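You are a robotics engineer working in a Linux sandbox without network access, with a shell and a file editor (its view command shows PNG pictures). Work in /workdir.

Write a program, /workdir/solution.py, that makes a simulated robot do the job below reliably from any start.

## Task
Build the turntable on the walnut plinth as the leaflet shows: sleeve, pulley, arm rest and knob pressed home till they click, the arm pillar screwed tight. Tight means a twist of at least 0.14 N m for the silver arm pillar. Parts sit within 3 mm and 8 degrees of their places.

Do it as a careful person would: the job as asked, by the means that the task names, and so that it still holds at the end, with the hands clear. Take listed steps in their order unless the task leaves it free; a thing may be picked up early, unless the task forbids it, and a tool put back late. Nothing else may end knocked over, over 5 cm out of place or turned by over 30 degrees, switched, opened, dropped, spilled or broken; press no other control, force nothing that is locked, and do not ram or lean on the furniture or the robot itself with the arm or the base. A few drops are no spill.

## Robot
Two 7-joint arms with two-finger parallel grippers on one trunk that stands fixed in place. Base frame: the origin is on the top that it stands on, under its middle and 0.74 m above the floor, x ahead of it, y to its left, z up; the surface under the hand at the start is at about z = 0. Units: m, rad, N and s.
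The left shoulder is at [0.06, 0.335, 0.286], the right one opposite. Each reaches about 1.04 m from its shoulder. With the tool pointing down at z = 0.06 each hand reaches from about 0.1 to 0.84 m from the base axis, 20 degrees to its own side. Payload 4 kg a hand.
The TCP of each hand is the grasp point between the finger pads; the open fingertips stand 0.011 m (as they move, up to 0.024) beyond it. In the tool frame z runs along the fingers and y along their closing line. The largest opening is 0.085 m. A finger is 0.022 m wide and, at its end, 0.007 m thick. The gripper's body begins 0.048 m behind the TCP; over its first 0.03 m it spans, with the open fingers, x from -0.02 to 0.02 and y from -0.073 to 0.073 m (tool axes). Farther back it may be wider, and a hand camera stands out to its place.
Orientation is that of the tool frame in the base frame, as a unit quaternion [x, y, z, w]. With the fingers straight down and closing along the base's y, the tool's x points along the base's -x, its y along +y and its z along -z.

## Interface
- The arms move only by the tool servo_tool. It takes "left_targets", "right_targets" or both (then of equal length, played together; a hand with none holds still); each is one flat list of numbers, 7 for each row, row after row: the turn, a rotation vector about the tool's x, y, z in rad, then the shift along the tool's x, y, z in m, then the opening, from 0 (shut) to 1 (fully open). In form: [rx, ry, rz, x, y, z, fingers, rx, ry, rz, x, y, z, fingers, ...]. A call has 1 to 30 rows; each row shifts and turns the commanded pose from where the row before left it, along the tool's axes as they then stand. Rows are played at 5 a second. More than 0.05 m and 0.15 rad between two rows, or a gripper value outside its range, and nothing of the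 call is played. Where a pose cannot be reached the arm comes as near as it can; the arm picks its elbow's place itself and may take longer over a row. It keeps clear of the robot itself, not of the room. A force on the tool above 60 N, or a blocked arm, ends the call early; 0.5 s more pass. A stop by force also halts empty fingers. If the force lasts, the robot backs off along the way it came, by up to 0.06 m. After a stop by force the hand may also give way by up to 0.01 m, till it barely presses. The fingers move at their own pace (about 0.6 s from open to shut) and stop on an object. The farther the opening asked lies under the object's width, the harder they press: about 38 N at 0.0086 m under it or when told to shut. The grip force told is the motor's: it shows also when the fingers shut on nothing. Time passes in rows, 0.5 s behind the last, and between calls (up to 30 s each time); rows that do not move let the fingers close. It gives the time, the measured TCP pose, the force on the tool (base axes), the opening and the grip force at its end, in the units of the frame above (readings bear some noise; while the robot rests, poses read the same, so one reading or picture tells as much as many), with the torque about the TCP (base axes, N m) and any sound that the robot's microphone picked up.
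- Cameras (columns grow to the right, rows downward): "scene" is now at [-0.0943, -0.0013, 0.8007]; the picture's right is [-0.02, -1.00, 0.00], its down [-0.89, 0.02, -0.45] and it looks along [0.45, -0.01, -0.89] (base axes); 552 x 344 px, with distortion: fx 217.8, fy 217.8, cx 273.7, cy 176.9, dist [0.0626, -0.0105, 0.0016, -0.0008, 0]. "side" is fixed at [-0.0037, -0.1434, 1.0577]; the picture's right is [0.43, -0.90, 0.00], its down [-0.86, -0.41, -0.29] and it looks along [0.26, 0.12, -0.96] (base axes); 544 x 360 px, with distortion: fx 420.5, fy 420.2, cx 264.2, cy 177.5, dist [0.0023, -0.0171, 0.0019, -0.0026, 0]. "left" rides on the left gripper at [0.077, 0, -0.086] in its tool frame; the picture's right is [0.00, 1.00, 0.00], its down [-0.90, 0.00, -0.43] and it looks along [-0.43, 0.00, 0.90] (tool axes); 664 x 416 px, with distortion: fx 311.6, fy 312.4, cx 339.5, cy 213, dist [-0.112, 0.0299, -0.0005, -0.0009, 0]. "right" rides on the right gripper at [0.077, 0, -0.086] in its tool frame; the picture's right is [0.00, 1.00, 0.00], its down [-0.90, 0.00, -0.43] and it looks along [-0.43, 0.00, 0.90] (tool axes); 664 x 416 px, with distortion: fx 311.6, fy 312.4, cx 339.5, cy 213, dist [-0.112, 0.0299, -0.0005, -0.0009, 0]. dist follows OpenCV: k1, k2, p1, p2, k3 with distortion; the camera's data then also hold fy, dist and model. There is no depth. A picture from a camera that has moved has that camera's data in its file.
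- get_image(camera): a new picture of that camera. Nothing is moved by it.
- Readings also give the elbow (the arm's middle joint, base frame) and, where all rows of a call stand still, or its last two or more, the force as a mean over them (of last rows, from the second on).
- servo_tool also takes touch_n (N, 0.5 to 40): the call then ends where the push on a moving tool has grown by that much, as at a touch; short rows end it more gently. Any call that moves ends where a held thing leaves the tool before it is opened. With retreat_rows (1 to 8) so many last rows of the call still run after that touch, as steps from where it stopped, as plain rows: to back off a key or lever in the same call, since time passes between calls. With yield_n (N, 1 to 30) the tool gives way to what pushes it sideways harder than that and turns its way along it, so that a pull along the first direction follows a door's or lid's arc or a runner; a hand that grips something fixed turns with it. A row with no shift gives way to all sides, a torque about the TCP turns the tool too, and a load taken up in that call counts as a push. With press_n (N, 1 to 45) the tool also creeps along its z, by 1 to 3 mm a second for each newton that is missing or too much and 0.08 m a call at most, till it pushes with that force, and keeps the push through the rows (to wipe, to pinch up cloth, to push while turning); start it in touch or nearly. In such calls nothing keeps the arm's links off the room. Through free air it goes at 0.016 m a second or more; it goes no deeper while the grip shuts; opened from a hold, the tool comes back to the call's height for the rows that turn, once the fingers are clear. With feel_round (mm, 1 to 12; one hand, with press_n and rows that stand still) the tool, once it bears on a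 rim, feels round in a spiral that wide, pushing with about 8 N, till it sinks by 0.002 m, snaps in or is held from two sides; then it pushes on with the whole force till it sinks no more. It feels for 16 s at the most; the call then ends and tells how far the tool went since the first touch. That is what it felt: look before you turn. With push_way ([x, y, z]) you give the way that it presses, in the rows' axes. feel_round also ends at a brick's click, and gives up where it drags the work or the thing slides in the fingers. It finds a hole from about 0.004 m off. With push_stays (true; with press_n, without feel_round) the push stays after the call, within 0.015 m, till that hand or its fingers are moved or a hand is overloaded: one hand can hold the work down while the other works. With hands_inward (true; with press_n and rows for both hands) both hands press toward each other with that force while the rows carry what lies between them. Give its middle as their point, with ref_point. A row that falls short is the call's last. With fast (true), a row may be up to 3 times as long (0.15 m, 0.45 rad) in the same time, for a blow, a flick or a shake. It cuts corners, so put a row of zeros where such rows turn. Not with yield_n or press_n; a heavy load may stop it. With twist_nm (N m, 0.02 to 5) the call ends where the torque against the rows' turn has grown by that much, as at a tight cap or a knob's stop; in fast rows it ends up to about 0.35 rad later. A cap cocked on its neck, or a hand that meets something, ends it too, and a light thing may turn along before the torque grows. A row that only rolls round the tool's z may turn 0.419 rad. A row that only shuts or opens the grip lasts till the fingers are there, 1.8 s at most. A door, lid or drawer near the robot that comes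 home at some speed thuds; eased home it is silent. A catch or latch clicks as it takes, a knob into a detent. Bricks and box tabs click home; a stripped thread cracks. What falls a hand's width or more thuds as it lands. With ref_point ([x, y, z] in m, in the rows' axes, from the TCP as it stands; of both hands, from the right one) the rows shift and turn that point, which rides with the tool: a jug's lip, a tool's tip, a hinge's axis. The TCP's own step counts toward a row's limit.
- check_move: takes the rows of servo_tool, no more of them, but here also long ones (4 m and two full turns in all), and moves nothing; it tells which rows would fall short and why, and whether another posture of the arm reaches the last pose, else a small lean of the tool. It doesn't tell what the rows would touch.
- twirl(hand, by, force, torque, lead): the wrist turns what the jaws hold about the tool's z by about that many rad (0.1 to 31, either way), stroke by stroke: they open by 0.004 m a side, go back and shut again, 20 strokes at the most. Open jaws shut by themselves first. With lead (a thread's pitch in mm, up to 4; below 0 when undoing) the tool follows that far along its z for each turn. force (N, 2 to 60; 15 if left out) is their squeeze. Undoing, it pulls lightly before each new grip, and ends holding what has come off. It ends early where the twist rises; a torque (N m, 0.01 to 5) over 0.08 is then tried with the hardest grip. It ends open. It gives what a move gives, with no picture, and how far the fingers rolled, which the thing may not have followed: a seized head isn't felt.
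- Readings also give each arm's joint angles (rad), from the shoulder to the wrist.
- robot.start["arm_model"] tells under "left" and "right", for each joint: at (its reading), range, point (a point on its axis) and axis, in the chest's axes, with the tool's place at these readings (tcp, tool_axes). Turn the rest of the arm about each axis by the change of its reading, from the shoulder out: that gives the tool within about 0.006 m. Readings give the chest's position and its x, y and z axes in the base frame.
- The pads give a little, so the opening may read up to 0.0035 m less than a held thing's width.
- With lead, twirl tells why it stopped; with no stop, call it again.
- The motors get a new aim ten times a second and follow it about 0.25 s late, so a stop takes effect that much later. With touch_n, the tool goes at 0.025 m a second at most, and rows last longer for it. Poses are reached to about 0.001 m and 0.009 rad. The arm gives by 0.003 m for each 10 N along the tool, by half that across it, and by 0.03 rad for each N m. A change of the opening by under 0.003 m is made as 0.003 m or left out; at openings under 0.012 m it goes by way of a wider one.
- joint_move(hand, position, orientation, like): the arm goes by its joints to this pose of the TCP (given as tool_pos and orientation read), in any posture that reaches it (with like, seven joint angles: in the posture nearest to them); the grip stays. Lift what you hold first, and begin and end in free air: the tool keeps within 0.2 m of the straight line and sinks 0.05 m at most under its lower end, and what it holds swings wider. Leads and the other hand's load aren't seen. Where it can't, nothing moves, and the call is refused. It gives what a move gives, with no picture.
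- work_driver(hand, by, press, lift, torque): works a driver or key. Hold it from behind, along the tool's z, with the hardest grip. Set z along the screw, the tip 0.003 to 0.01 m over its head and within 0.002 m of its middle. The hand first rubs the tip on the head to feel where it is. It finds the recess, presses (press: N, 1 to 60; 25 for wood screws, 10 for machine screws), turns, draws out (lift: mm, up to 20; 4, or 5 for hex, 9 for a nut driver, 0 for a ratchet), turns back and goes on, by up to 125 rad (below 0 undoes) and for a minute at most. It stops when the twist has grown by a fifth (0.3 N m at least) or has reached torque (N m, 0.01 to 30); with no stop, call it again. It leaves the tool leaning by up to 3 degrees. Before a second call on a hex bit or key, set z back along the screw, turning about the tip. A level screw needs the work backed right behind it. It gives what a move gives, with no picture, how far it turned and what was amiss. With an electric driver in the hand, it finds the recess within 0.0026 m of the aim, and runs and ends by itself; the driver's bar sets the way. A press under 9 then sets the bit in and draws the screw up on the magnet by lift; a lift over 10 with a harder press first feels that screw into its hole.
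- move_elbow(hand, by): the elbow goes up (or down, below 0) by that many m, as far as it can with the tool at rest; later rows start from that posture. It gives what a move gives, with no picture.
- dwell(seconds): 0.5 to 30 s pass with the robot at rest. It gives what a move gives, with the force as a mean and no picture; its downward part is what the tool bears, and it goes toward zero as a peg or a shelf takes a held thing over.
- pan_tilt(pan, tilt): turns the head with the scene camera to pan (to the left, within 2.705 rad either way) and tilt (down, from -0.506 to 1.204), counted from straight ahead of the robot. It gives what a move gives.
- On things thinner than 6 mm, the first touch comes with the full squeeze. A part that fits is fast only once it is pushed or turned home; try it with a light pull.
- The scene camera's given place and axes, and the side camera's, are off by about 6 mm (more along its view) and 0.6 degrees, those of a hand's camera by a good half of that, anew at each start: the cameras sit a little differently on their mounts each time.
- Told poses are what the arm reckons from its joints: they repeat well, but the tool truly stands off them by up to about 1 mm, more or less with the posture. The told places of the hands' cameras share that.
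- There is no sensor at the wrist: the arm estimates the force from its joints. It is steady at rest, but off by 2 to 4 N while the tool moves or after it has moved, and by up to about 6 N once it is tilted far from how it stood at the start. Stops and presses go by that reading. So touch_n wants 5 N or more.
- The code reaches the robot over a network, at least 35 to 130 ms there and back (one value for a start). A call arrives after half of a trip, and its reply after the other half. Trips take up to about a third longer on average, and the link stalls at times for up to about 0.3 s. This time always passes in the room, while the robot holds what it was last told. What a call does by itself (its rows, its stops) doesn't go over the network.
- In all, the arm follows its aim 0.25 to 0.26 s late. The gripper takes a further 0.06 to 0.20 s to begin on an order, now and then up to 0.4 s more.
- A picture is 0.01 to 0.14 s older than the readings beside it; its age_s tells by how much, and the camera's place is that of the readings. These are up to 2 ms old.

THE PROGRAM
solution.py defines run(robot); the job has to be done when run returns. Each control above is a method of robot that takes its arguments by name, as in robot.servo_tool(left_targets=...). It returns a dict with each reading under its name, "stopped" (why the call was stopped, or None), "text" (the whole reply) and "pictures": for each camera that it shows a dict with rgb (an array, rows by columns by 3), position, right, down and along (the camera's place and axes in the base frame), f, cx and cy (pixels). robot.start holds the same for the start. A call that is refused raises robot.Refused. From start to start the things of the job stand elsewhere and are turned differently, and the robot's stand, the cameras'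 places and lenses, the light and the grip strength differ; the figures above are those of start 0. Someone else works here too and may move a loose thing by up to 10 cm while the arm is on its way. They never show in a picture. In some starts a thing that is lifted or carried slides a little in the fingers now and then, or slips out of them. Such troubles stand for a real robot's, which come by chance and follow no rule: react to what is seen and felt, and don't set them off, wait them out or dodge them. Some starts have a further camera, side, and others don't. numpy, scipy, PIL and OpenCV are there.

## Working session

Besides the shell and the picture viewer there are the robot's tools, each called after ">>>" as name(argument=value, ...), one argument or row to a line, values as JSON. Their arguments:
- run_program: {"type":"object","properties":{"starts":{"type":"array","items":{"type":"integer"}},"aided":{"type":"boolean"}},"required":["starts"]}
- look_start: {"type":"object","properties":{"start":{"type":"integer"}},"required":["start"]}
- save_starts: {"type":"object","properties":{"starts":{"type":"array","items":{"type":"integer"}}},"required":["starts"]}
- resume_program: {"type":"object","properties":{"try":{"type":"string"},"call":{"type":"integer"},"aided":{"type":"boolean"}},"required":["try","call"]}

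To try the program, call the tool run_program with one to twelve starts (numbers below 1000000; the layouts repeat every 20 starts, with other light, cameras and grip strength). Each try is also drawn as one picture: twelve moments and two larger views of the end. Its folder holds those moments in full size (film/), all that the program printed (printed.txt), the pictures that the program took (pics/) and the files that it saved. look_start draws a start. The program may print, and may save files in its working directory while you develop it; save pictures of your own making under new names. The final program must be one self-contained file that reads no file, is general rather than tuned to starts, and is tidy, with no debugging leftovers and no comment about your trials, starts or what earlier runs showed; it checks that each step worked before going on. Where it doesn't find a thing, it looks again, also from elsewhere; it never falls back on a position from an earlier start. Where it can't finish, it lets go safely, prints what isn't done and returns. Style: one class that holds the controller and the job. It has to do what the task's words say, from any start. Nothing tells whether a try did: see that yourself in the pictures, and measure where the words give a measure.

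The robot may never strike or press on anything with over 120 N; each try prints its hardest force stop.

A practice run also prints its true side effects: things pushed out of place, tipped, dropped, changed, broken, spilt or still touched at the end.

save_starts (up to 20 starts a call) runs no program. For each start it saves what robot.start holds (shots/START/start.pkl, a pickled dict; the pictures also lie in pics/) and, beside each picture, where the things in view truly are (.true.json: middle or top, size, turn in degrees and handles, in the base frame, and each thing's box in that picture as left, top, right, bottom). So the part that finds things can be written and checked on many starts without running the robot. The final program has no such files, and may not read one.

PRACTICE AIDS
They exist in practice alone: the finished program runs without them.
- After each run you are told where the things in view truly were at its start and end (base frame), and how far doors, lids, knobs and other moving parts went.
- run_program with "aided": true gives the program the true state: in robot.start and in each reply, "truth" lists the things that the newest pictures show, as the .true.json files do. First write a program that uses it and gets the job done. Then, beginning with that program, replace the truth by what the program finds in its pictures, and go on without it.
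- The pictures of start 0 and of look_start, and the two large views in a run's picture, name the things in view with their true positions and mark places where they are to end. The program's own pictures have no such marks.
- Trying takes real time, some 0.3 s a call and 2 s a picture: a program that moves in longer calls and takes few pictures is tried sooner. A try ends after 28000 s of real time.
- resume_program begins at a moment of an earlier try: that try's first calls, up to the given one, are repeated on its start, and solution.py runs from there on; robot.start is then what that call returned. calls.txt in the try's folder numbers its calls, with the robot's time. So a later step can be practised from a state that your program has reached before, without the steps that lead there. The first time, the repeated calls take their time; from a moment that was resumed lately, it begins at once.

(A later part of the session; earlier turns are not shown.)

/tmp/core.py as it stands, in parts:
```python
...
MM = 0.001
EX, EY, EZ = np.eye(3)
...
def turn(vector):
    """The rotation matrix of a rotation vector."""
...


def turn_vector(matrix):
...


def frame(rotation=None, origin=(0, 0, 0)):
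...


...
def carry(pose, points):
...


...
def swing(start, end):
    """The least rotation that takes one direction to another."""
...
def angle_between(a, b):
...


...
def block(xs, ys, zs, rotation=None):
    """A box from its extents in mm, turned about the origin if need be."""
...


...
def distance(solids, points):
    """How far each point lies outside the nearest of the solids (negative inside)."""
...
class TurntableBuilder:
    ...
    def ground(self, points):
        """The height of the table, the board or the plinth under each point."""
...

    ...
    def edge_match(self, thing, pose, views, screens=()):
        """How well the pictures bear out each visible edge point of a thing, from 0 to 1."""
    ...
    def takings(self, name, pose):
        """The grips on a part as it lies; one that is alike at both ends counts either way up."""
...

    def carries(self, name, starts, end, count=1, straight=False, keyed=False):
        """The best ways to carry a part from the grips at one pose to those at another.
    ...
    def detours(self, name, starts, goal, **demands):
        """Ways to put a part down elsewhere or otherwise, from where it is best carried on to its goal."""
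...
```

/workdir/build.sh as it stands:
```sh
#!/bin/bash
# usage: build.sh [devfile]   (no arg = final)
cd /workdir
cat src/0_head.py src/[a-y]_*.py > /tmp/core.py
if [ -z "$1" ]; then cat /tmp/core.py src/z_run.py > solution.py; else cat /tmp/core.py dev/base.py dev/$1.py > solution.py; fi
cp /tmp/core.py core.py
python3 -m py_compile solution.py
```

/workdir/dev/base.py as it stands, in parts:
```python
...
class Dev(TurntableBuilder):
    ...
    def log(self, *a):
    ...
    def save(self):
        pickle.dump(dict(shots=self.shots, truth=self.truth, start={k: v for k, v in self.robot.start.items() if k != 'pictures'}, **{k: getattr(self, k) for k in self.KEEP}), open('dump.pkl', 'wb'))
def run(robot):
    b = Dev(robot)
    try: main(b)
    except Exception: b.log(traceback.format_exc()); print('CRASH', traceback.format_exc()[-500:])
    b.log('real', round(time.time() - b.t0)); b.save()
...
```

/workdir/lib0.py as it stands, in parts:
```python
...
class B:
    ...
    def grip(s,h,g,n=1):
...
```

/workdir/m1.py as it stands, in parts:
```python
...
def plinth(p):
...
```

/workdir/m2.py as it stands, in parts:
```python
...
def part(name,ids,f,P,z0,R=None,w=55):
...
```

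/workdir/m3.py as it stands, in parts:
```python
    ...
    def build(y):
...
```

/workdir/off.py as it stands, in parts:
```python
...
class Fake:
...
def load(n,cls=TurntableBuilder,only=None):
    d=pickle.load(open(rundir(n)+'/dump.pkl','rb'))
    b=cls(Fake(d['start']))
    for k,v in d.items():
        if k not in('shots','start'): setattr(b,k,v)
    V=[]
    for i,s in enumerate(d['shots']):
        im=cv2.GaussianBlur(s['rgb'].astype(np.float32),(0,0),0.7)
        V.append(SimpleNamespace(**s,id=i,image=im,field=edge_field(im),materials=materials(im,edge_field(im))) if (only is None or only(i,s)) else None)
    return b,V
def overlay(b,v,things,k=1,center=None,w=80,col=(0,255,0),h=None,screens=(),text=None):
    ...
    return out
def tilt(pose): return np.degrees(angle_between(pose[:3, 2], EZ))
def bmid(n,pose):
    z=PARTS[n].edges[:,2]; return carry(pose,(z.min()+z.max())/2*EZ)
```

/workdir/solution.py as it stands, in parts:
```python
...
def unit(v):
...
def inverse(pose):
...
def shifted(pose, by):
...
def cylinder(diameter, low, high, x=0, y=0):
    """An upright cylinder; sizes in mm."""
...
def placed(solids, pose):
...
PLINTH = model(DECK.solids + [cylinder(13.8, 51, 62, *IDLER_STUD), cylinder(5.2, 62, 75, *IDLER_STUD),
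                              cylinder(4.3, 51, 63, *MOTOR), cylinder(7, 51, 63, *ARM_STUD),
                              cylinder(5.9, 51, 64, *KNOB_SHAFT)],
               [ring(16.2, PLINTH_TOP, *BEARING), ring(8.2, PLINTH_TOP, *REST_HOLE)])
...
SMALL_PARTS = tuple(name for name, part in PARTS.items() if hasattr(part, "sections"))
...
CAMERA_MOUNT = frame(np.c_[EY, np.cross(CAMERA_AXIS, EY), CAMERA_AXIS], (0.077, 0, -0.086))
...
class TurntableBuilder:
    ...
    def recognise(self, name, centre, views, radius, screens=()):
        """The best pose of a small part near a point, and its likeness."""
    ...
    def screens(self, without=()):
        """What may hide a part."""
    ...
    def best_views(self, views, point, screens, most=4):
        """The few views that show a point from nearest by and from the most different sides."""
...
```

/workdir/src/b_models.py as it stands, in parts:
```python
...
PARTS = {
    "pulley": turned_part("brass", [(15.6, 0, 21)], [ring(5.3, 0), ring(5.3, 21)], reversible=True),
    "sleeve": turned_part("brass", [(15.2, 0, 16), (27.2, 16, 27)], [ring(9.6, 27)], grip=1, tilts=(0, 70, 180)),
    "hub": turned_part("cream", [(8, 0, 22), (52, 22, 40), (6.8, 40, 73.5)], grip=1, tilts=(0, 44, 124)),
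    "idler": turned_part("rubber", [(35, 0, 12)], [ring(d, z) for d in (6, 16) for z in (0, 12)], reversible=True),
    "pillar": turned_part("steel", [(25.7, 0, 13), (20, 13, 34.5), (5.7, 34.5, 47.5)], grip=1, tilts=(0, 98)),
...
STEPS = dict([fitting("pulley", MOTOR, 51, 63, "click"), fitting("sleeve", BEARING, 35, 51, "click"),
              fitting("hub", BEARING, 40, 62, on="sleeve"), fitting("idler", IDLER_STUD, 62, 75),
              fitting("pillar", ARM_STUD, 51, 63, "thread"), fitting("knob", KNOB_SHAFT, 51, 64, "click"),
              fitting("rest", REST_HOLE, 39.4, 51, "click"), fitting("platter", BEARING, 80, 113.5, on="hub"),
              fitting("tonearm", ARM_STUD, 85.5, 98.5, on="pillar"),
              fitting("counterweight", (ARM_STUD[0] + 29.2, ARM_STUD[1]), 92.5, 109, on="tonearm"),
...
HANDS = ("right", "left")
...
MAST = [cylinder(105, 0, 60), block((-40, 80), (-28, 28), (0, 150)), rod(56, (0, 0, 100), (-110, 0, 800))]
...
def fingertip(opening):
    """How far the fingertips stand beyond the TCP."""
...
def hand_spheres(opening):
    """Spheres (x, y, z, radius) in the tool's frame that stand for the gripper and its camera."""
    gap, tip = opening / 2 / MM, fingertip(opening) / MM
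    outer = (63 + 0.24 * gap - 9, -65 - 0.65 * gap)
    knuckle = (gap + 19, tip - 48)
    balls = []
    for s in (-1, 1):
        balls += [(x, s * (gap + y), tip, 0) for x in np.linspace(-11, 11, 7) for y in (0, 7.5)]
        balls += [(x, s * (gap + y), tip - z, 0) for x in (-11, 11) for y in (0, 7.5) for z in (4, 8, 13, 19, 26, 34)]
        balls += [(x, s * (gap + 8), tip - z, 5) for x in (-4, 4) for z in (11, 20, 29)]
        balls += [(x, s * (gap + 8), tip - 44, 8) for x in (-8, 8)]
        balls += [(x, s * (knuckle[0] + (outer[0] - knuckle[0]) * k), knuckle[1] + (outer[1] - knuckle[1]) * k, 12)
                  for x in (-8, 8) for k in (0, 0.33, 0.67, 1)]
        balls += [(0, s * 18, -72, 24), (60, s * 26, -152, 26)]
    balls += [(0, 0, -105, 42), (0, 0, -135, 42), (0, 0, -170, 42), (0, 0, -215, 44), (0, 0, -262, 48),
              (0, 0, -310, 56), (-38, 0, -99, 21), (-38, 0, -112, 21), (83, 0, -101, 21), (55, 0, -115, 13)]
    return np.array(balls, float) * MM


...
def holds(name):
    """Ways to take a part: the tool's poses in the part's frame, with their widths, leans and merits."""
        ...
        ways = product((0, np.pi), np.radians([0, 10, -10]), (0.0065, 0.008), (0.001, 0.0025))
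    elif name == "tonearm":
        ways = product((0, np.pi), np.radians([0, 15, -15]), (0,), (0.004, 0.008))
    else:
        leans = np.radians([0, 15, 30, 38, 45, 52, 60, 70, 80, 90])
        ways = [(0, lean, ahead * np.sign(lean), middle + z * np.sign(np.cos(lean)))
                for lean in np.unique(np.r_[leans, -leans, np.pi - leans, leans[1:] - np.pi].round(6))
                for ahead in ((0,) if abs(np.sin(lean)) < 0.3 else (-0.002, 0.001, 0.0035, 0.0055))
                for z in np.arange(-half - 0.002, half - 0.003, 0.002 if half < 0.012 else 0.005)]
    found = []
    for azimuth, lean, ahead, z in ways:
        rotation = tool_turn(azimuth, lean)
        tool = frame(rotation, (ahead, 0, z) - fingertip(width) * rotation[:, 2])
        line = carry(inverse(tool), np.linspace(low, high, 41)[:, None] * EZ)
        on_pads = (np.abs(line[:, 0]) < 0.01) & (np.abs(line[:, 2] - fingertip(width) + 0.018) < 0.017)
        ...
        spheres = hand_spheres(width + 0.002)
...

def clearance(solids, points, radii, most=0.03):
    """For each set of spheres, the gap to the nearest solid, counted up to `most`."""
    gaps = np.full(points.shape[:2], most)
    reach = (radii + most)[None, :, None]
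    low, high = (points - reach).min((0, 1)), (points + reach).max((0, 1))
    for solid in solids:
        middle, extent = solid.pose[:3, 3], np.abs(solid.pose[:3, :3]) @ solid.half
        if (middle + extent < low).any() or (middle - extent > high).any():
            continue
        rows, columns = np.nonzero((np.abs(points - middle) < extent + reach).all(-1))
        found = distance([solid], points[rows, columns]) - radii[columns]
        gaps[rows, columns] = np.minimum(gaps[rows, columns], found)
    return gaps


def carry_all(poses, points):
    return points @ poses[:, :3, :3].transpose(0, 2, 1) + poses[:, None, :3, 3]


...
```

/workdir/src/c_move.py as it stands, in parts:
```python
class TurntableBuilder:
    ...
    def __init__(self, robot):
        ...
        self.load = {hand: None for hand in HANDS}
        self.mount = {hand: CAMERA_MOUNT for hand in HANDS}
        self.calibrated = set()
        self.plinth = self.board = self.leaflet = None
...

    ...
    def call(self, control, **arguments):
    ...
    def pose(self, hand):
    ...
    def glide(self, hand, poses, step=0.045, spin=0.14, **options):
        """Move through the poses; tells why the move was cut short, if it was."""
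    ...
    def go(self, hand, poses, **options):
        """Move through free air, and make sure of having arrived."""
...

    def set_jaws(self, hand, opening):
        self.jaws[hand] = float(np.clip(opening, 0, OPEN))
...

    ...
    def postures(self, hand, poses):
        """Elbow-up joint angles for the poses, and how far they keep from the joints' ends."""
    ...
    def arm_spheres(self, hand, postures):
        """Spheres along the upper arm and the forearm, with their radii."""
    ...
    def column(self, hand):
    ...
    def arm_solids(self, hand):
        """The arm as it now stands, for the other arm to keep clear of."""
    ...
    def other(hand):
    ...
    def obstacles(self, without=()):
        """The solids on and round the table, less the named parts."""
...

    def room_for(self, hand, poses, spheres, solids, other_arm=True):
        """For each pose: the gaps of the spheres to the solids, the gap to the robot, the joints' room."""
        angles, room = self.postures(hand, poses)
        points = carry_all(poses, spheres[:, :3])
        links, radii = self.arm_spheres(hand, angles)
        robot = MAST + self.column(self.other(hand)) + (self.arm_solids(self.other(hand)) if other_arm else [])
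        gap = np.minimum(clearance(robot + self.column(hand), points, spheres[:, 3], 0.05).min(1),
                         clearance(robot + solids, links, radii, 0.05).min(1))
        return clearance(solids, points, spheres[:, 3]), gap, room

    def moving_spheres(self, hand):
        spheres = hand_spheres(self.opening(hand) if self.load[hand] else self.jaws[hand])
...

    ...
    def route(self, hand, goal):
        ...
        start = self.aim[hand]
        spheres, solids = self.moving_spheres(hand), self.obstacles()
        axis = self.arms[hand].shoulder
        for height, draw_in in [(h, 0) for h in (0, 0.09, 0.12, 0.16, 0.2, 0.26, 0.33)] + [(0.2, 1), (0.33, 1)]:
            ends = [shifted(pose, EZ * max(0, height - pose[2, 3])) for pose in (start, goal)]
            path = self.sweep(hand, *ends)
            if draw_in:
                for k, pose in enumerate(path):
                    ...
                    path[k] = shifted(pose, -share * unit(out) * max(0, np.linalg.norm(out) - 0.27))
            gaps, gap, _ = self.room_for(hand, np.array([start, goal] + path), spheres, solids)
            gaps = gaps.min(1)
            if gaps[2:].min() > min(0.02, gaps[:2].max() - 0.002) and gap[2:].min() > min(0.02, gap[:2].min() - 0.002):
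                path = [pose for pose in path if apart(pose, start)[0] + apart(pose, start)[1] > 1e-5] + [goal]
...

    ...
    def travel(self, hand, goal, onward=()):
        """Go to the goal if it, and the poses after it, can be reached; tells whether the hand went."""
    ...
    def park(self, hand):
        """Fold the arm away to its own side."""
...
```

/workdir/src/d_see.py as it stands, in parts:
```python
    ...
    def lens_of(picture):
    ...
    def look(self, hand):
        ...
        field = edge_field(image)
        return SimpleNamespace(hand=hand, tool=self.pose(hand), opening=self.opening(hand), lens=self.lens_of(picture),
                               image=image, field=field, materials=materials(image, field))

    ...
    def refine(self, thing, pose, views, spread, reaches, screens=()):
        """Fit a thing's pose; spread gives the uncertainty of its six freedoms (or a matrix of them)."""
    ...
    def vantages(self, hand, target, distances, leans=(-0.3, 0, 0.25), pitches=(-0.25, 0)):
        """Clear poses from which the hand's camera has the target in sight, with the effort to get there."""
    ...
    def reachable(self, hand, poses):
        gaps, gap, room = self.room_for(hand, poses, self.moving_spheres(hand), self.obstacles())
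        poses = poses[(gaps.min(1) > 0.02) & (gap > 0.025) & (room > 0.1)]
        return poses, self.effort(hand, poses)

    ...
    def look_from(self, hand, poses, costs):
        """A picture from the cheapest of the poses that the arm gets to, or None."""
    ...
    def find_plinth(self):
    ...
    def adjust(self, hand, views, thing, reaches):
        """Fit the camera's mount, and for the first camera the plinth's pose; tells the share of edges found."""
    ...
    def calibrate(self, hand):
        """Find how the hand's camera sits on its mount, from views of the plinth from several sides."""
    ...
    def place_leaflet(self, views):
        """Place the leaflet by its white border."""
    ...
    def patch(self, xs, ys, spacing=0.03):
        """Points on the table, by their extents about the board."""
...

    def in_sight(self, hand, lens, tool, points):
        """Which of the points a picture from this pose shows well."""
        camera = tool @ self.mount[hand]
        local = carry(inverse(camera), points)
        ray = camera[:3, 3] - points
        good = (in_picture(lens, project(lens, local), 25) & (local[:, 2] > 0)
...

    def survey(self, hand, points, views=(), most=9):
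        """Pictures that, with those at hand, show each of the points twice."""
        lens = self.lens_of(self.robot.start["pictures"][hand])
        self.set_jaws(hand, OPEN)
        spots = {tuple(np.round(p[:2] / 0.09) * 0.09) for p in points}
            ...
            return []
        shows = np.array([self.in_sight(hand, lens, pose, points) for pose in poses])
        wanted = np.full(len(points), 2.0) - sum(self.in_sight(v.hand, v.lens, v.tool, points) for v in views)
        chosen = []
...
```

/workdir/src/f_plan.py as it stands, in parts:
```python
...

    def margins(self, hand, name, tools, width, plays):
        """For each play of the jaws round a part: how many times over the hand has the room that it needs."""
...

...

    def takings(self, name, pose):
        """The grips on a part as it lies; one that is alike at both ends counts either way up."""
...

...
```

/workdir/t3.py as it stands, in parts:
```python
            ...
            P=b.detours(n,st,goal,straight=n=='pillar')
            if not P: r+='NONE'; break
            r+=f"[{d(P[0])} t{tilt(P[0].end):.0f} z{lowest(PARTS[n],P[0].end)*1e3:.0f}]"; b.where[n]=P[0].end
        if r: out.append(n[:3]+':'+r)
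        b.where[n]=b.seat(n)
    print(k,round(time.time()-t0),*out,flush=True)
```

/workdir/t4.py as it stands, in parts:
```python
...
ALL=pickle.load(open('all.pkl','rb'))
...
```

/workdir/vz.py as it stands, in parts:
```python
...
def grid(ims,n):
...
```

```bash
cd /workdir; kill -- -$(cat /tmp/bash_jobs.1000/98a6e26024e4/pid); tail -n +10 /tmp/a.txt; tail -n +8 /tmp/b.txt; python3 - <<'E'
s=open('src/b_models.py').read()
a=s.index('def clearance'); b=s.index('def carry_all')
s=s[:a]+'''def clearance(solids, points, radii, most=0.03):
    """For each set of spheres, their gaps to the nearest solid, counted up to `most`."""
    gaps = np.zeros(points.shape[:2]) + most
    reach = (radii + most)[:, None]
    low, high = points.min(0) - reach, points.max(0) + reach
    for solid in solids:
        middle, extent = solid.pose[:3, 3], np.abs(solid.pose[:3, :3]) @ solid.half
        near = np.nonzero(((middle + extent > low) & (middle - extent < high)).all(1))[0]
        if len(near):
            rows, columns = np.nonzero(points[:, near, 2] < middle[2] + extent[2] + reach[near, 0])
            columns = near[columns]
            close = (np.abs(points[rows, columns] - middle) < extent + reach[columns]).all(1)
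            rows, columns = rows[close], columns[close]
            gaps[rows, columns] = np.minimum(gaps[rows, columns], distance([solid], points[rows, columns]) - radii[columns])
    return gaps


'''+s[b:]
s=s.replace("for x in np.linspace(-11, 11, 7) for y in (0, 7.5)]","for x in np.linspace(-11, 11, 5) for y in (0, 7.5)]")
s=s.replace("for z in (4, 8, 13, 19, 26, 34)]","for z in (5, 11, 20, 32)]")
s=s.replace("0.002 if half < 0.012 else 0.005)]","max(0.002, half / 3))]")
open('src/b_models.py','w').write(s)
s=open('src/c_move.py').read()
a=s.index('    def room_for'); b=s.index('    def moving_spheres')
s=s[:a]+'''    def room_for(self, hand, poses, spheres, solids, other_arm=True):
        """For each pose: the gap of the hand's spheres to the robot or of the arm to anything, and the joints' room."""
        angles, room = self.postures(hand, poses)
        links, radii = self.arm_spheres(hand, angles)
        robot = MAST + self.column(self.other(hand)) + (self.arm_solids(self.other(hand)) if other_arm else [])
        gap = np.minimum(clearance(robot + self.column(hand), carry_all(poses, spheres[:, :3]), spheres[:, 3], 0.04).min(1),
                         clearance(robot + solids, links, radii, 0.04).min(1))
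        return gap, room

'''+s[b:]
s=s.replace('''            gaps, gap, _ = self.room_for(hand, np.array([start, goal] + path), spheres, solids)
            gaps = gaps.min(1)
''','''            poses = np.array([start, goal] + path)
            gap = self.room_for(hand, poses, spheres, solids)[0]
            gaps = clearance(solids, carry_all(poses, spheres[:, :3]), spheres[:, 3]).min(1)
''')
open('src/c_move.py','w').write(s)
s=open('src/d_see.py').read()
s=s.replace('''        gaps, gap, room = self.room_for(hand, poses, self.moving_spheres(hand), self.obstacles())
        poses = poses[(gaps.min(1) > 0.02) & (gap > 0.025) & (room > 0.1)]
''','''        spheres, solids = self.moving_spheres(hand), self.obstacles()
        gap, room = self.room_for(hand, poses, spheres, solids)
        poses = poses[(gap > 0.025) & (room > 0.1)]
        if len(poses):
            poses = poses[clearance(solids, carry_all(poses, spheres[:, :3]), spheres[:, 3]).min(1) > 0.02]
''')
open('src/d_see.py','w').write(s)
s=open('src/f_plan.py').read()
a=s.index('    def margins'); b=s.index('    def takings')
s=s[:a]+'''    def margin(self, name, tools, width, play):
        """How many times over (up to three) the hand has the room that it needs, with this play round the part."""
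        shut = hand_spheres(width)
        spheres = np.vstack([hand_spheres(width + play), shut[shut[:, 2] == shut[:, 2].max()]])
        needed = 0.001 + 0.06 * (fingertip(width) - spheres[:, 2])
        gaps = clearance(self.obstacles([name]), carry_all(tools, spheres[:, :3]), spheres[:, 3], 3 * needed)
        return (gaps / needed).min(1)

    def grips(self, name, pose, wanted=True):
        """For each hand, hold and spin about its axis: the tool's pose at a part, and how well the hand fits there."""
        ways = holds(name)
        spins = np.array([pose @ frame(turn(spin * EZ)) for spin in PARTS[name].spins])
        tools = (spins[None] @ ways.tools[:, None]).reshape(-1, 4, 4)
        widths, merit = np.repeat(ways.widths * wanted, len(spins)), np.full((2, len(tools)), -np.inf)
        floor = self.ground(carry(pose, PARTS[name].edges[:, :3])).min()
        for width in np.unique(widths[widths > 0]):
            spheres = hand_spheres(width)
            able = np.nonzero((widths == width) & (tools[:, 2, 2] < -0.3) & (np.abs(tools[:, 2, 1]) < 0.45))[0]
            heights = tools[able, 2, :3] @ spheres[:, :3].T + tools[able, 2, 3:] - spheres[:, 3]
            able = able[heights.min(1) > floor + 0.001]
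            if not len(able):
                continue
            fit = np.full(len(tools), -np.inf)
            tight = self.margin(name, tools[able], width, 0.004)
            able, tight = able[tight > 1], tight[tight > 1]
            if not len(able):
                continue
            fit[able] = (0.3 * self.margin(name, tools[able], width, 0.011).clip(-2, 2) - 0.8 / tight
                         - 2 * np.abs(tools[able, 2, 1]) - 0.7 * np.arccos(-tools[able, 2, 2].clip(-1, 1)))
            for k, hand in enumerate(HANDS):
                gap, room = self.room_for(hand, tools[able], spheres[spheres[:, 3] > 0.006], self.obstacles([name]), False)
                room = np.minimum(room, self.postures(hand, frame(None, 0.06 * EZ) @ tools[able])[1])
                merit[k, able] = np.where((gap > 0.012) & (room > 0.06),
                                          fit[able] - 0.15 / room.clip(0.06, 0.4) - 0.02 / gap.clip(0.012, 1), -np.inf)
        shape = (len(ways.tools), len(spins))
        return SimpleNamespace(pose=pose, tools=tools.reshape(*shape, 4, 4), merit=merit.reshape(2, *shape))

'''+s[b:]
open('src/f_plan.py','w').write(s)
E
./build.sh survey; python3 -m cProfile -s tottime t3.py 15 | head -24 | cut -c1-200
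```

```text
pulley:684 sleeve:534 hub:654 idler:612 pillar:269 knob:666 rest:495 counterweight:612 adapter:496 weight:642 platter:20 tonearm:12
15 7 pul:[r10.6/26>-0 t90 z51]r4.8/30>-60 sle:l3.6/8>-0 hub:[r6.7/26>-56 t44 z-0]r2.6/6>38 pil:[r4.5/15>15 t0 z0]r2.0/0>-0 kno:l3.6/30>30 res:l4.2/52>38 ada:r4.5/9>-15 wei:r3.5/37>38
         2244974 function calls (2230276 primitive calls) in 9.083 seconds

   Ordered by: internal time

   ncalls  tottime  percall  cumtime  percall filename:lineno(function)
      720    2.035    0.003    3.795    0.005 core.py:472(clearance)
   118715    1.462    0.000    1.462    0.000 {method 'reduce' of 'numpy.ufunc' objects}
      752    0.781    0.001    0.937    0.001 core.py:608(postures)
    15026    0.493    0.000    1.176    0.000 core.py:105(distance)
      480    0.444    0.001    0.445    0.001 core.py:489(carry_all)
      242    0.390    0.002    0.459    0.002 core.py:594(forward)
    46833    0.379    0.000    0.379    0.000 {method 'nonzero' of 'numpy.ndarray' objects}
      100    0.262    0.003    6.012    0.060 core.py:1285(grips)
     7949    0.258    0.000    0.594    0.000 core.py:414(hand_spheres)
       12    0.197    0.016    1.577    0.131 core.py:433(holds)
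    39132    0.178    0.000    0.178    0.000 {built-in method numpy.array}
    23242    0.157    0.000    0.225    0.000 function_base.py:26(linspace)
    15434    0.108    0.000    0.120    0.000 shape_base.py:380(stack)
    64/61    0.093    0.001    0.098    0.002 {built-in method _imp.create_dynamic}
    17181    0.091    0.000    0.091    0.000 {Rodrigues}
     6766    0.086    0.000    0.086    0.000 core.py:101(placed)
     2649    0.078    0.000    0.104    0.000 _index_tricks_impl.py:344(__getitem__)
```

```bash
cd /workdir; python3 - <<'E'
s=open('src/c_move.py').read()
s=s.replace('''        self.mount = {hand: CAMERA_MOUNT for hand in HANDS}
''','''        self.lens = {hand: self.lens_of(robot.start["pictures"][hand]) for hand in HANDS}
        self.mount = {hand: CAMERA_MOUNT for hand in HANDS}
''')
s=s.replace('''    def set_jaws(self''','''    def steady(self, hand, pose):
        """Go to a pose near by, and take out what the servo leaves of the way."""
        self.go(hand, [pose])
        for _ in range(2):
            miss = pose[:3, 3] - self.pose(hand)[:3, 3]
            if np.linalg.norm(miss[:2]) > 0.0003:
                self.go(hand, [shifted(self.aim[hand], 0.8 * miss)])

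    def set_jaws(self''')
open('src/c_move.py','w').write(s)
s=open('src/d_see.py').read()
s=s.replace('''        lens = self.lens_of(self.robot.start["pictures"][hand])
''','').replace("def in_sight(self, hand, lens, tool, points):","def in_sight(self, hand, tool, points):").replace('''        camera = tool @ self.mount[hand]
        local = carry(inverse(camera), points)
''','''        camera, lens = tool @ self.mount[hand], self.lens[hand]
        local = carry(inverse(camera), points)
''').replace("self.in_sight(hand, lens, pose, points)","self.in_sight(hand, pose, points)").replace("self.in_sight(v.hand, v.lens, v.tool, points)","self.in_sight(v.hand, v.tool, points)")
s=s.replace('''lens=self.lens_of(picture),
                               image''','''lens=self.lens[hand],
                               image''')
open('src/d_see.py','w').write(s)
s=open('off.py').read()
s=s.replace("    b=cls(Fake(d['start']))","    d['start']['pictures']={h:dict(f=311.6,cx=339.5,cy=213,rgb=np.zeros((416,664,3))) for h in HANDS}\n    b=cls(Fake(d['start'])); b.lens.update({s['hand']:s['lens'] for s in d['shots']})")
open('off.py','w').write(s)
s=open('dev/base.py').read()
s=s.replace('''def run(robot):
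    b = Dev(robot)
''','''    def checkpoint(self, label):
        self.call('dwell', seconds=0.5)
        d={k: v for k, v in self.__dict__.items() if k not in ('robot','shots','lf','reply','views')}
        d['state']={k: v for k, v in self.state.items() if k!='pictures'}
        pickle.dump(d, open(f'cp_{label}.pkl', 'wb')); self.log('CP', label)
    def true(self, n):
        t=self.truth[n]; return f"{n} {carry(inverse(self.plinth),t['centre'])*1e3} z{np.array(t['foot_top_z'])*1e3} tilt{t['tilt']} yaw{t['yaw']}"
    def said(self):
        r=self.reply; h='right' if 'right_contact_force' in r else 'left'
        return ' | '.join(l for l in r['text'].splitlines() if not l.startswith(('left_','right_','chest','head ','time_s','pictures','truth')))[:400]
def run(robot):
    if 'CP' in globals():
        import base64, zlib
        b = Dev.__new__(Dev); b.__dict__.update(pickle.loads(zlib.decompress(base64.b64decode(CP)))); b.robot = robot; b.shots = []; b.views = []; b.t0 = time.time(); b.resumed = True
        b.state.update(robot.start)
    else: b = Dev(robot); b.resumed = False
''').replace("start={k: v for k, v in self.robot.start.items() if k != 'pictures'}","start={k: v for k, v in self.state.items() if k not in ('pictures','truth')}")
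open('dev/base.py','w').write(s)
E
cat > resume.sh <<'E'
#!/bin/bash
# usage: resume.sh rundir label devname
cd /workdir; ./build.sh $3
python3 - <<P
import pickle,base64,zlib
raw=open('runs/$1/cp_$2.pkl','rb').read()
open('solution.py','a').write('\nCP=%r\n'%base64.b64encode(zlib.compress(raw)).decode())
print('call',pickle.loads(raw)['n'])
P
E
chmod +x resume.sh
cat > src/g_hands.py <<'E'

    # ------------------------------------------------------------ taking and carrying

    def take(self, plan):
        """Grip a part as planned and lift it; tells whether the hand could get there."""
        hand, name = plan.hand, plan.name
        play = next((p for p in (0.016, 0.011, 0.007) if self.margin(name, plan.pick[None], plan.width, p)[0] > 1.3), 0.004)
        self.jaws[hand] = plan.width + play
        if not self.travel(hand, shifted(plan.pick, 0.045 * EZ), [plan.pick]):
            return False
        view = self.look(hand)
        pose = self.refine(PARTS[name], plan.start, [view], (0.002, 0.002, 0.0002, 0, 0, 0), (5, 3, 2, 2), self.screens([name]))[0]
        pick = shifted(plan.pick, pose[:3, 3] - plan.start[:3, 3])
        self.steady(hand, shifted(pick, 0.022 * EZ))
        self.glide(hand, [shifted(self.aim[hand], -0.022 * EZ)], step=0.01, touch_n=8)
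        self.set_jaws(hand, 0)
        self.load[hand] = SimpleNamespace(name=name, pose=inverse(self.pose(hand)) @ pose)
        del self.where[name]
        self.go(hand, [shifted(self.aim[hand], 0.045 * EZ)], step=0.02)
        return True
E
cat > dev/x1.py <<'E'
def setup(b):
    b.find_plinth(); b.park('left')
    b.tag='cal'; V=b.calibrate('right'); b.place_leaflet(V)
    b.clutter=placed([cylinder(190,0,100,37,-540)],b.board)
    b.tag='survey'; V+=b.survey('right',b.patch((-0.36,0.36),(-0.54,0.12)),V); b.adjust('right',V,PLINTH,(3,2,2))
    b.where={'tonearm':b.plinth@frame(None,(0.058,-0.195,0.021)),'platter':b.plinth@frame(None,(-0.012,0.3,0.017))}
    for n in SMALL_PARTS:
        c=np.array(b.truth[n]['centre']); p,l=b.recognise(n,c,b.best_views(V,c,b.screens()),0.008,b.screens()); b.log(n,round(l,2)); b.where[n]=p
    p=b.where['pulley']; c=carry(p,PARTS['pulley'].middle); b.tag='pulley'
    P,E=b.vantages('right',c,(0.17,0.2),(-0.6,-0.45,-0.2,0,0.25,0.45),(-0.25,0))
    eye=unit((P@b.mount['right'])[:,:3,3]-c)
    for s in (1,-1): b.look_from('right',P,-s*eye@p[:3,2])
    b.park('right'); b.tag='cal'; b.calibrate('left'); b.park('left')
    b.checkpoint('found')
def main(b):
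    setup(b)
E
./build.sh x1
```

```text
(no output)
```

>>> run_program(
  starts=[0],
  aided=true,
)

```text
start 0: the program ran to its end; ended at 117 s after 70 calls; force stops 0; side effects: none; picture: runs/010_start0/film.png
truly, at the start (base frame, m): walnut plinth middle [0.347, 0.08, 0.042], turned -90.0 degrees; rubber idler wheel middle [0.363, -0.302, 0.015], turned -78.0 degrees; brass counterweight middle [0.086, -0.139, 0.006], turned -73.0 degrees; yellow singles adapter middle [0.422, -0.188, 0.014], turned -131.0 degrees; black record weight middle [0.546, -0.18, 0.014], turned -45.0 degrees; cream drive hub middle [0.46, -0.289, 0.046], turned -136.0 degrees; spoked platter middle [0.335, 0.38, 0.022], turned -90.0 degrees; tonearm middle [0.349, -0.115, 0.033], turned -90.0 degrees; brass bearing sleeve middle [0.178, 0.029, 0.014], turned 92.0 degrees; brass motor pulley middle [0.273, -0.292, 0.017], turned -88.0 degrees; black arm rest middle [0.239, -0.376, 0.008], turned 38.0 degrees; teal speed knob middle [0.146, -0.106, 0.009], turned -118.0 degrees; silver arm pillar middle [0.3, -0.24, 0.033], turned -90.0 degrees; turntable leaflet middle [0.613, 0.087, 0.133], turned -92.0 degrees; turntable project board middle [0.335, 0.08, 0.017], turned -90.0 degrees; yellow t-shirt middle [0.384, -0.45, 0.035], its own corners (two of the hem, then the upper outer ends) [[0.303, -0.445, 0.002], [0.379, -0.427, 0.001], [0.4, -0.548, 0.001], [0.323, -0.377, 0.003]], the middle of its top edge [0.476, -0.503, 0.002], 17% lying open
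truly, at the end (base frame, m): walnut plinth middle [0.347, 0.08, 0.042], turned -90.0 degrees; rubber idler wheel middle [0.363, -0.302, 0.015], turned -78.0 degrees; brass counterweight middle [0.086, -0.139, 0.006], turned -73.0 degrees; yellow singles adapter middle [0.422, -0.188, 0.014], turned -131.0 degrees; black record weight middle [0.546, -0.18, 0.014], turned -45.0 degrees; cream drive hub middle [0.46, -0.289, 0.046], turned -136.0 degrees; spoked platter middle [0.335, 0.38, 0.022], turned -90.0 degrees; tonearm middle [0.349, -0.115, 0.033], turned -90.0 degrees; brass bearing sleeve middle [0.178, 0.029, 0.014], turned 92.0 degrees; brass motor pulley middle [0.273, -0.292, 0.017], turned -88.0 degrees; black arm rest middle [0.239, -0.376, 0.008], turned 38.0 degrees; teal speed knob middle [0.146, -0.106, 0.009], turned -118.0 degrees; silver arm pillar middle [0.3, -0.24, 0.033], turned -90.0 degrees; yellow t-shirt middle [0.384, -0.45, 0.035], its own corners (two of the hem, then the upper outer ends) [[0.303, -0.445, 0.002], [0.379, -0.427, 0.001], [0.4, -0.548, 0.001], [0.323, -0.377, 0.003]], the middle of its top edge [0.476, -0.503, 0.002], 17% lying open; green shorts middle [0.364, 0.614, 0.033], its own corners (two of the hem, then the upper outer ends) [[0.354, 0.568, 0.001], [0.484, 0.577, 0.001], [0.483, 0.682, 0.006], [0.334, 0.707, 0.002]], the middle of its top edge [0.44, 0.634, 0.001], 18% lying open
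```

```bash
cd /workdir; cat runs/010_start0/log.txt; tail -4 runs/010_start0/calls.txt | cut -c1-150; cat > t7.py <<'E'
from t4 import *
ims=[]
b,V=load((10,0),only=lambda i,s:s['tag']=='pulley')
for v in V:
    if v: ims.append(overlay(b,v,[],4,carry(b.where['pulley'],PARTS['pulley'].middle),35))
for k in (12,13,14,15,16,17,18,19,2):
    b,V=load(ALL[k]['run'],only=lambda i,s:s['tag']=='pulley')
    for v in V:
        if v: ims.append(overlay(b,v,[],5,np.array(v.truth['pulley']['centre']),28,text=str(k)))
cv2.imwrite('v/a.png',grid(ims[:18],6))
E
python3 t7.py
```

```text
[39 49s v11] short right hand would fall short: row 13 (row 13: joint 1 at its end (1 is at the shoulder); short by 0.013 m and 0.052 rad; another posture of the arm reaches the last pose)
[41 56s v11] unwind True [ 2.05 -1.1   1.41  1.75  0.81  1.51  1.16] [-0.26  0.37  0.03  1.67 -0.27  1.28  2.26]
[47 61s v13] pulley 0.71
[47 61s v13] sleeve 1.01
[47 61s v13] hub 1.3
[47 61s v13] idler 1.13
[47 61s v13] pillar 0.56
[47 61s v13] knob 1.03
[47 61s v13] rest 0.65
[47 61s v13] counterweight 1.34
[47 61s v13] adapter 1.32
[47 61s v13] weight 0.66
[70 117s v19] CP found
[70 117s v19] real 101
67 110.0 s get_image
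68 110.3 s check_move
69 116.0 s servo_tool
70 117.1 s dwell
```

View /workdir/v/a.png

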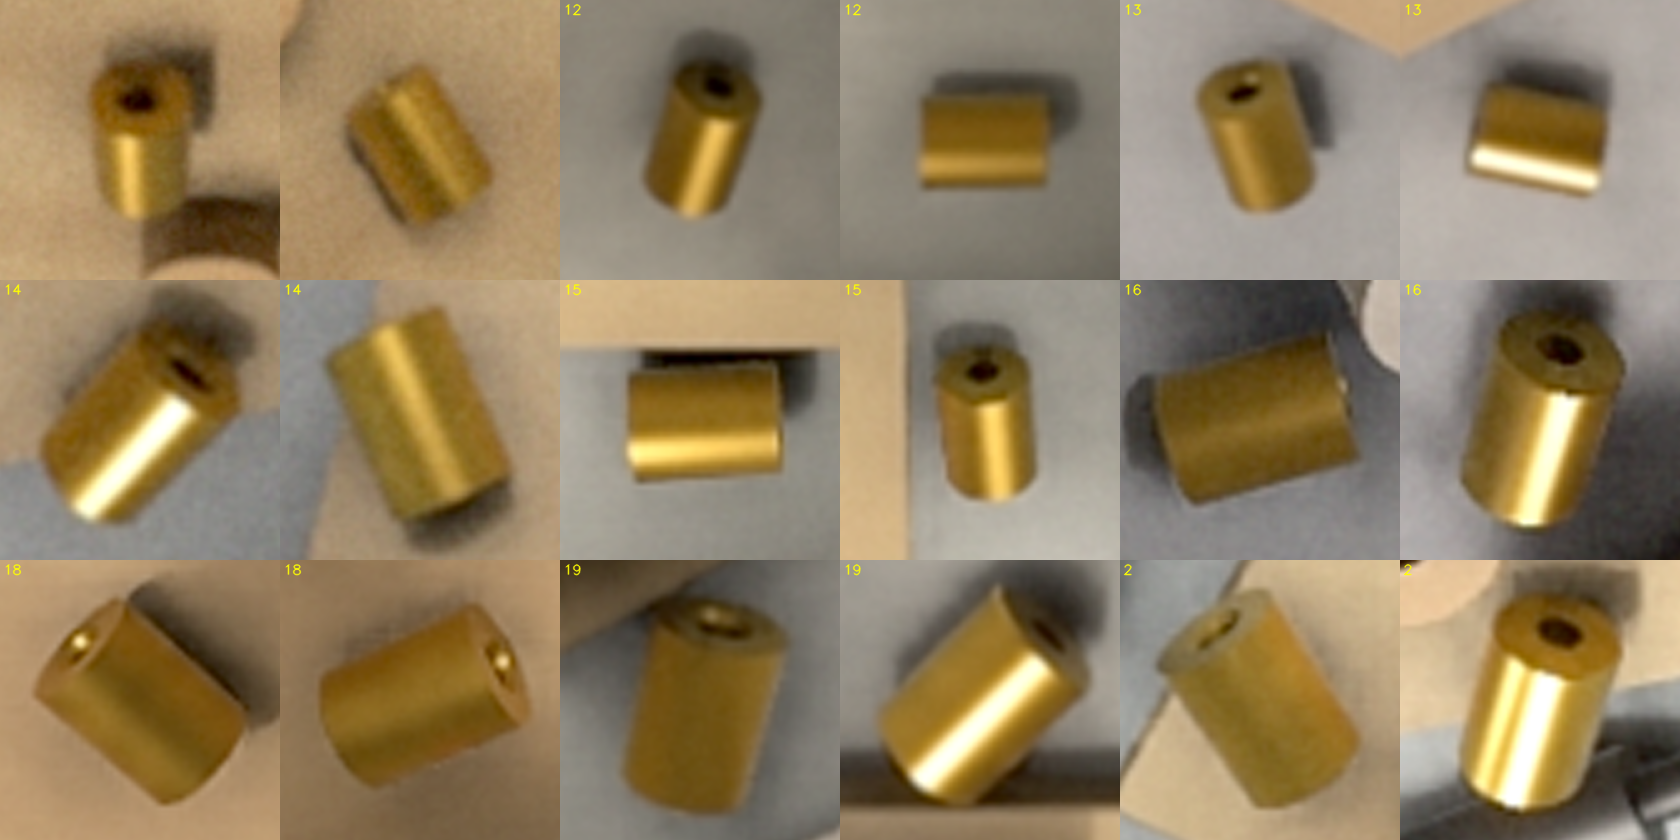

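```bash
cd /workdir; cat >> src/g_hands.py <<'E'

    def held(self, hand):
        """The pose of the part in the hand."""
        return self.pose(hand) @ self.load[hand].pose

    def sight(self, hand):
        """Fit the held part and the plinth in one picture; tells how far the plinth seems shifted from here."""
        view, load = self.look(hand), self.load[hand]
        part, pose = PARTS[load.name], self.held(hand)
        built = [s for name in self.fitted for s in placed(PARTS[name].solids, self.where[name])]
        plinth, found = self.refine(PLINTH, self.plinth, [view], (0.001, 0.001, 0.0005, 0, 0, 0.002), (4, 3, 2, 2),
                                    built + placed(part.solids, pose))
        x, y, z = view.tool[:3, :3].T
        turns = np.c_[0.01 * x, 0.03 * y, 0.01 * z]
        spread = np.block([[np.c_[0.001 * x, 0.0005 * y, 0.0005 * z], np.cross(pose[:3, 3] - view.tool[:3, 3], -turns.T).T],
                           [np.zeros((3, 3)), turns]])
        pose = self.refine(part, pose, [view], spread, (5, 3, 2, 2))[0]
        load.pose = inverse(view.tool) @ pose
        return view, plinth, found
E
cat > dev/x2.py <<'E'
def D(p): return f"{p.hand[0]}{-p.merit:.1f}/{np.degrees(np.arccos(-p.pick[2,2].clip(-1,1))):.0f}>{np.degrees(np.arcsin(-p.drop[2,0])):.0f}"
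def st(b,h,t):
    s=b.state; b.log(t,'foot',carry(inverse(b.plinth),b.held(h)[:3,3])*1e3 if b.load[h] else carry(inverse(b.plinth),b.pose(h)[:3,3])*1e3,'F',s[h+'_contact_force'],'w',s[h+'_grip_width'],s[h+'_finger_force'],b.said())
def fetch(b,n,**k):
    goal=b.grips(n,b.seat(n)); P=b.carries(n,b.takings(n,b.where[n]),goal,3,**k)
    for p in P:
        b.log(n,D(p)); b.tag=n
        o=b.other(p.hand); b.park(o)
        if b.take(p): break
    h=p.hand; st(b,h,'taken'); l0=b.load[h].pose
    up=STEPS[n].depth+0.012+1.2*PARTS[n].grip[0]*MM/2
    assert b.travel(h,shifted(p.drop,up*EZ),[p.drop])
    v,pl,f=b.sight(h); b.log('plinth',(pl-b.plinth)[:3,3]*1e3,round(f,2),'inhand',(b.load[h].pose-l0)[:3,3]*1e3,np.degrees(turn_vector(b.load[h].pose[:3,:3]@l0[:3,:3].T)),'match',b.edge_match(PARTS[n],b.held(h),[v]).mean())
    b.log(b.true(n),'believed',carry(inverse(b.plinth),bmid(n,b.held(h)))*1e3)
    seat=frame(p.end[:3,:3],carry(pl,STEPS[n].seat)); r=b.held(h)[:3,:3]
    if not PARTS[n].keyed or n=='rest': seat[:3,:3]=swing(r[:,2],EZ)@r
    drop=seat@inverse(b.load[h].pose)
    b.steady(h,shifted(drop,(STEPS[n].depth+0.003)*EZ)); st(b,h,'above')
    b.glide(h,[shifted(b.aim[h],-(STEPS[n].depth+0.004)*EZ)],step=0.003,touch_n=6); st(b,h,'down')
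    return h,p
def bmid(n,pose):
    z=PARTS[n].edges[:,2]; return carry(pose,(z.min()+z.max())/2*EZ)
def push(b,h,f,rows=5,**k):
    b.glide(h,[b.aim[h]]*rows,press_n=f,push_way=(-b.aim[h][2,:3]).tolist(),**k); st(b,h,f'press{f}{k}')
def release(b,h,p):
    n=b.load[h].name; b.where[n]=b.held(h); b.load[h]=None; b.fitted.append(n)
    b.set_jaws(h,p.width+0.008); b.go(h,[shifted(b.aim[h],0.05*EZ)],step=0.02); b.look(h); b.log(b.true(n))
def main(b):
    for n in ('pulley','sleeve'):
        h,p=fetch(b,n)
        push(b,h,10,feel_round=3); b.look(h); b.log(b.true(n))
        for f in (20,30,45): push(b,h,f)
        release(b,h,p); b.checkpoint(n)
E
./resume.sh 010_start0 found x2
```

```text
call 70
```

>>> resume_program(
  try="010_start0",
  call=70,
  aided=true,
)

```text
start 0: the program ran to its end; ended at 117 s after 0 calls; force stops 0; side effects: none; picture: runs/011_start0/film.png
truly, at the start (base frame, m): walnut plinth middle [0.347, 0.08, 0.042], turned -90.0 degrees; rubber idler wheel middle [0.363, -0.302, 0.015], turned -78.0 degrees; brass counterweight middle [0.086, -0.139, 0.006], turned -73.0 degrees; yellow singles adapter middle [0.422, -0.188, 0.014], turned -131.0 degrees; black record weight middle [0.546, -0.18, 0.014], turned -45.0 degrees; cream drive hub middle [0.46, -0.289, 0.046], turned -136.0 degrees; spoked platter middle [0.335, 0.38, 0.022], turned -90.0 degrees; tonearm middle [0.349, -0.115, 0.033], turned -90.0 degrees; brass bearing sleeve middle [0.178, 0.029, 0.014], turned 92.0 degrees; brass motor pulley middle [0.273, -0.292, 0.017], turned -88.0 degrees; black arm rest middle [0.239, -0.376, 0.008], turned 38.0 degrees; teal speed knob middle [0.146, -0.106, 0.009], turned -118.0 degrees;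 silver arm pillar middle [0.3, -0.24, 0.033], turned -90.0 degrees; turntable leaflet middle [0.613, 0.087, 0.133], turned -92.0 degrees; turntable project board middle [0.335, 0.08, 0.017], turned -90.0 degrees; yellow t-shirt middle [0.384, -0.45, 0.035], its own corners (two of the hem, then the upper outer ends) [[0.303, -0.445, 0.002], [0.379, -0.427, 0.001], [0.4, -0.548, 0.001], [0.323, -0.377, 0.003]], the middle of its top edge [0.476, -0.503, 0.002], 17% lying open
truly, at the end (base frame, m): walnut plinth middle [0.347, 0.08, 0.042], turned -90.0 degrees; rubber idler wheel middle [0.363, -0.302, 0.015], turned -78.0 degrees; brass counterweight middle [0.086, -0.139, 0.006], turned -73.0 degrees; yellow singles adapter middle [0.422, -0.188, 0.014], turned -131.0 degrees; black record weight middle [0.546, -0.18, 0.014], turned -45.0 degrees; cream drive hub middle [0.46, -0.289, 0.046], turned -136.0 degrees; spoked platter middle [0.335, 0.38, 0.022], turned -90.0 degrees; tonearm middle [0.349, -0.115, 0.033], turned -90.0 degrees; brass bearing sleeve middle [0.178, 0.029, 0.014], turned 92.0 degrees; brass motor pulley middle [0.273, -0.292, 0.017], turned -88.0 degrees; black arm rest middle [0.239, -0.376, 0.008], turned 38.0 degrees; teal speed knob middle [0.146, -0.106, 0.009], turned -118.0 degrees; silver arm pillar middle [0.3, -0.24, 0.033], turned -90.0 degrees; yellow t-shirt middle [0.384, -0.45, 0.035], its own corners (two of the hem, then the upper outer ends) [[0.303, -0.445, 0.002], [0.379, -0.427, 0.001], [0.4, -0.548, 0.001], [0.323, -0.377, 0.003]], the middle of its top edge [0.476, -0.503, 0.002], 17% lying open; green shorts middle [0.364, 0.614, 0.033], its own corners (two of the hem, then the upper outer ends) [[0.354, 0.568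, 0.001], [0.484, 0.577, 0.001], [0.483, 0.682, 0.006], [0.334, 0.707, 0.002]], the middle of its top edge [0.44, 0.634, 0.001], 18% lying open
truly, parts that move: filament dryer power switch slides from 0 (shut) to 14 (open) mm: 0 at the start, 0 to 0 on the way, 0 at the end
CRASH Traceback (most recent call last):
  File "solution.py", line 1470, in run
    try: main(b)
         ~~~~^^^
  File "solution.py", line 1506, in main
    h,p=fetch(b,n)
        ~~~~~^^^^^
  File "solution.py", line 1486, in fetch
    h=p.hand; st(b,h,'taken'); l0=b.load[h].pose
      ^
UnboundLocalError: cannot access local variable 'p' where it is not associated with a value
```

```bash
cd /workdir; python3 - <<'E'
s=open('dev/x2.py').read()
s=s.replace('''3,**k)
    for p in P:''','''3,**k)
    if not P:
        for p in b.detours(n,b.takings(n,b.where[n]),goal,**k):
            b.log(n,'detour',D(p),tilt(p.end),p.end[:3,3]); b.tag=n; b.park(b.other(p.hand))
            if b.take(p): break
        h=p.hand; st(b,h,'taken')
        assert b.travel(h,shifted(p.drop,0.03*EZ),[p.drop])
        b.go(h,[shifted(p.drop,0.005*EZ)]); b.glide(h,[shifted(p.drop,-0.003*EZ)],step=0.003,touch_n=5); st(b,h,'put')
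        release(b,h,p); b.fitted.remove(n); b.log('believed',carry(inverse(b.plinth),bmid(n,b.where[n]))*1e3)
        return fetch(b,n,**k)
    for p in P:''')
s=s.replace("def bmid","def tilt(pose): return np.degrees(angle_between(pose[:3, 2], EZ))\ndef bmid")
open('dev/x2.py','w').write(s)
E
./resume.sh 010_start0 found x2
```

```text
call 70
```

>>> resume_program(
  try="010_start0",
  call=70,
  aided=true,
)

```text
start 0: the program ran to its end; ended at 135 s after 10 calls; force stops 0; side effects: none; picture: runs/012_start0/film.png
truly, at the start (base frame, m): walnut plinth middle [0.347, 0.08, 0.042], turned -90.0 degrees; rubber idler wheel middle [0.363, -0.302, 0.015], turned -78.0 degrees; brass counterweight middle [0.086, -0.139, 0.006], turned -73.0 degrees; yellow singles adapter middle [0.422, -0.188, 0.014], turned -131.0 degrees; black record weight middle [0.546, -0.18, 0.014], turned -45.0 degrees; cream drive hub middle [0.46, -0.289, 0.046], turned -136.0 degrees; spoked platter middle [0.335, 0.38, 0.022], turned -90.0 degrees; tonearm middle [0.349, -0.115, 0.033], turned -90.0 degrees; brass bearing sleeve middle [0.178, 0.029, 0.014], turned 92.0 degrees; brass motor pulley middle [0.273, -0.292, 0.017], turned -88.0 degrees; black arm rest middle [0.239, -0.376, 0.008], turned 38.0 degrees; teal speed knob middle [0.146, -0.106, 0.009], turned -118.0 degrees; silver arm pillar middle [0.3, -0.24, 0.033], turned -90.0 degrees; turntable leaflet middle [0.613, 0.087, 0.133], turned -92.0 degrees; turntable project board middle [0.335, 0.08, 0.017], turned -90.0 degrees; yellow t-shirt middle [0.384, -0.45, 0.035], its own corners (two of the hem, then the upper outer ends) [[0.303, -0.445, 0.002], [0.379, -0.427, 0.001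], [0.4, -0.548, 0.001], [0.323, -0.377, 0.003]], the middle of its top edge [0.476, -0.503, 0.002], 17% lying open
truly, at the end (base frame, m): walnut plinth middle [0.347, 0.08, 0.042], turned -90.0 degrees; rubber idler wheel middle [0.363, -0.302, 0.015], turned -78.0 degrees; brass counterweight middle [0.086, -0.139, 0.006], turned -73.0 degrees; yellow singles adapter middle [0.422, -0.188, 0.014], turned -131.0 degrees; black record weight middle [0.546, -0.18, 0.014], turned -45.0 degrees; cream drive hub middle [0.46, -0.289, 0.046], turned -136.0 degrees; spoked platter middle [0.335, 0.38, 0.022], turned -90.0 degrees; tonearm middle [0.349, -0.115, 0.033], turned -90.0 degrees; brass bearing sleeve middle [0.178, 0.029, 0.014], turned 92.0 degrees; brass motor pulley middle [0.274, -0.297, 0.017], turned -88.0 degrees; black arm rest middle [0.239, -0.376, 0.008], turned 38.0 degrees; teal speed knob middle [0.146, -0.106, 0.009], turned -118.0 degrees; silver arm pillar middle [0.3, -0.24, 0.033], turned -90.0 degrees; yellow t-shirt middle [0.384, -0.45, 0.035], its own corners (two of the hem, then the upper outer ends) [[0.303, -0.445, 0.002], [0.379, -0.427, 0.001], [0.4, -0.548, 0.001], [0.323, -0.377, 0.003]], the middle of its top edge [0.476, -0.503, 0.002], 17% lying open; turntable project board middle [0.335, 0.08, 0.017], turned -90.0 degrees
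CRASH 
    if b.take(p): break
       ~~~~~~^^^
  File "solution.py", line 1402, in take
    self.go(hand, [shifted(self.aim[hand], 0.045 * EZ)], step=0.02)
    ~~~~~~~^^^^^^^^^^^^^^^^^^^^^^^^^^^^^^^^^^^^^^^^^^^^^^^^^^^^^^^^
  File "solution.py", line 574, in go
    raise Setback(f"the {hand} hand did not get there ({stopped or 'out of reach'})")
<run_path>.Setback: the left hand did not get there (stopped in row 3 (left hand): the held thing left the tool; the commanded pose is now the measured one)
```

```bash
cd /workdir; cat runs/012_start0/log.txt | cut -c1-420
```

```text
[70 117s v0] pulley detour l7.4/6>0 90.0 [0.35 0.04 0.06]
[80 135s v1] Traceback (most recent call last):
  File "solution.py", line 1470, in run
    try: main(b)
         ~~~~^^^
  File "solution.py", line 1516, in main
    h,p=fetch(b,n)
        ~~~~~^^^^^
  File "solution.py", line 1485, in fetch
    if b.take(p): break
       ~~~~~~^^^
  File "solution.py", line 1402, in take
    self.go(hand, [shifted(self.aim[hand], 0.045 * EZ)], step=0.02)
    ~~~~~~~^^^^^^^^^^^^^^^^^^^^^^^^^^^^^^^^^^^^^^^^^^^^^^^^^^^^^^^^
  File "solution.py", line 574, in go
    raise Setback(f"the {hand} hand did not get there ({stopped or 'out of reach'})")
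<run_path>.Setback: the left hand did not get there (stopped in row 3 (left hand): the held thing left the tool; the commanded pose is now the measured one)

[80 135s v1] real 17
```

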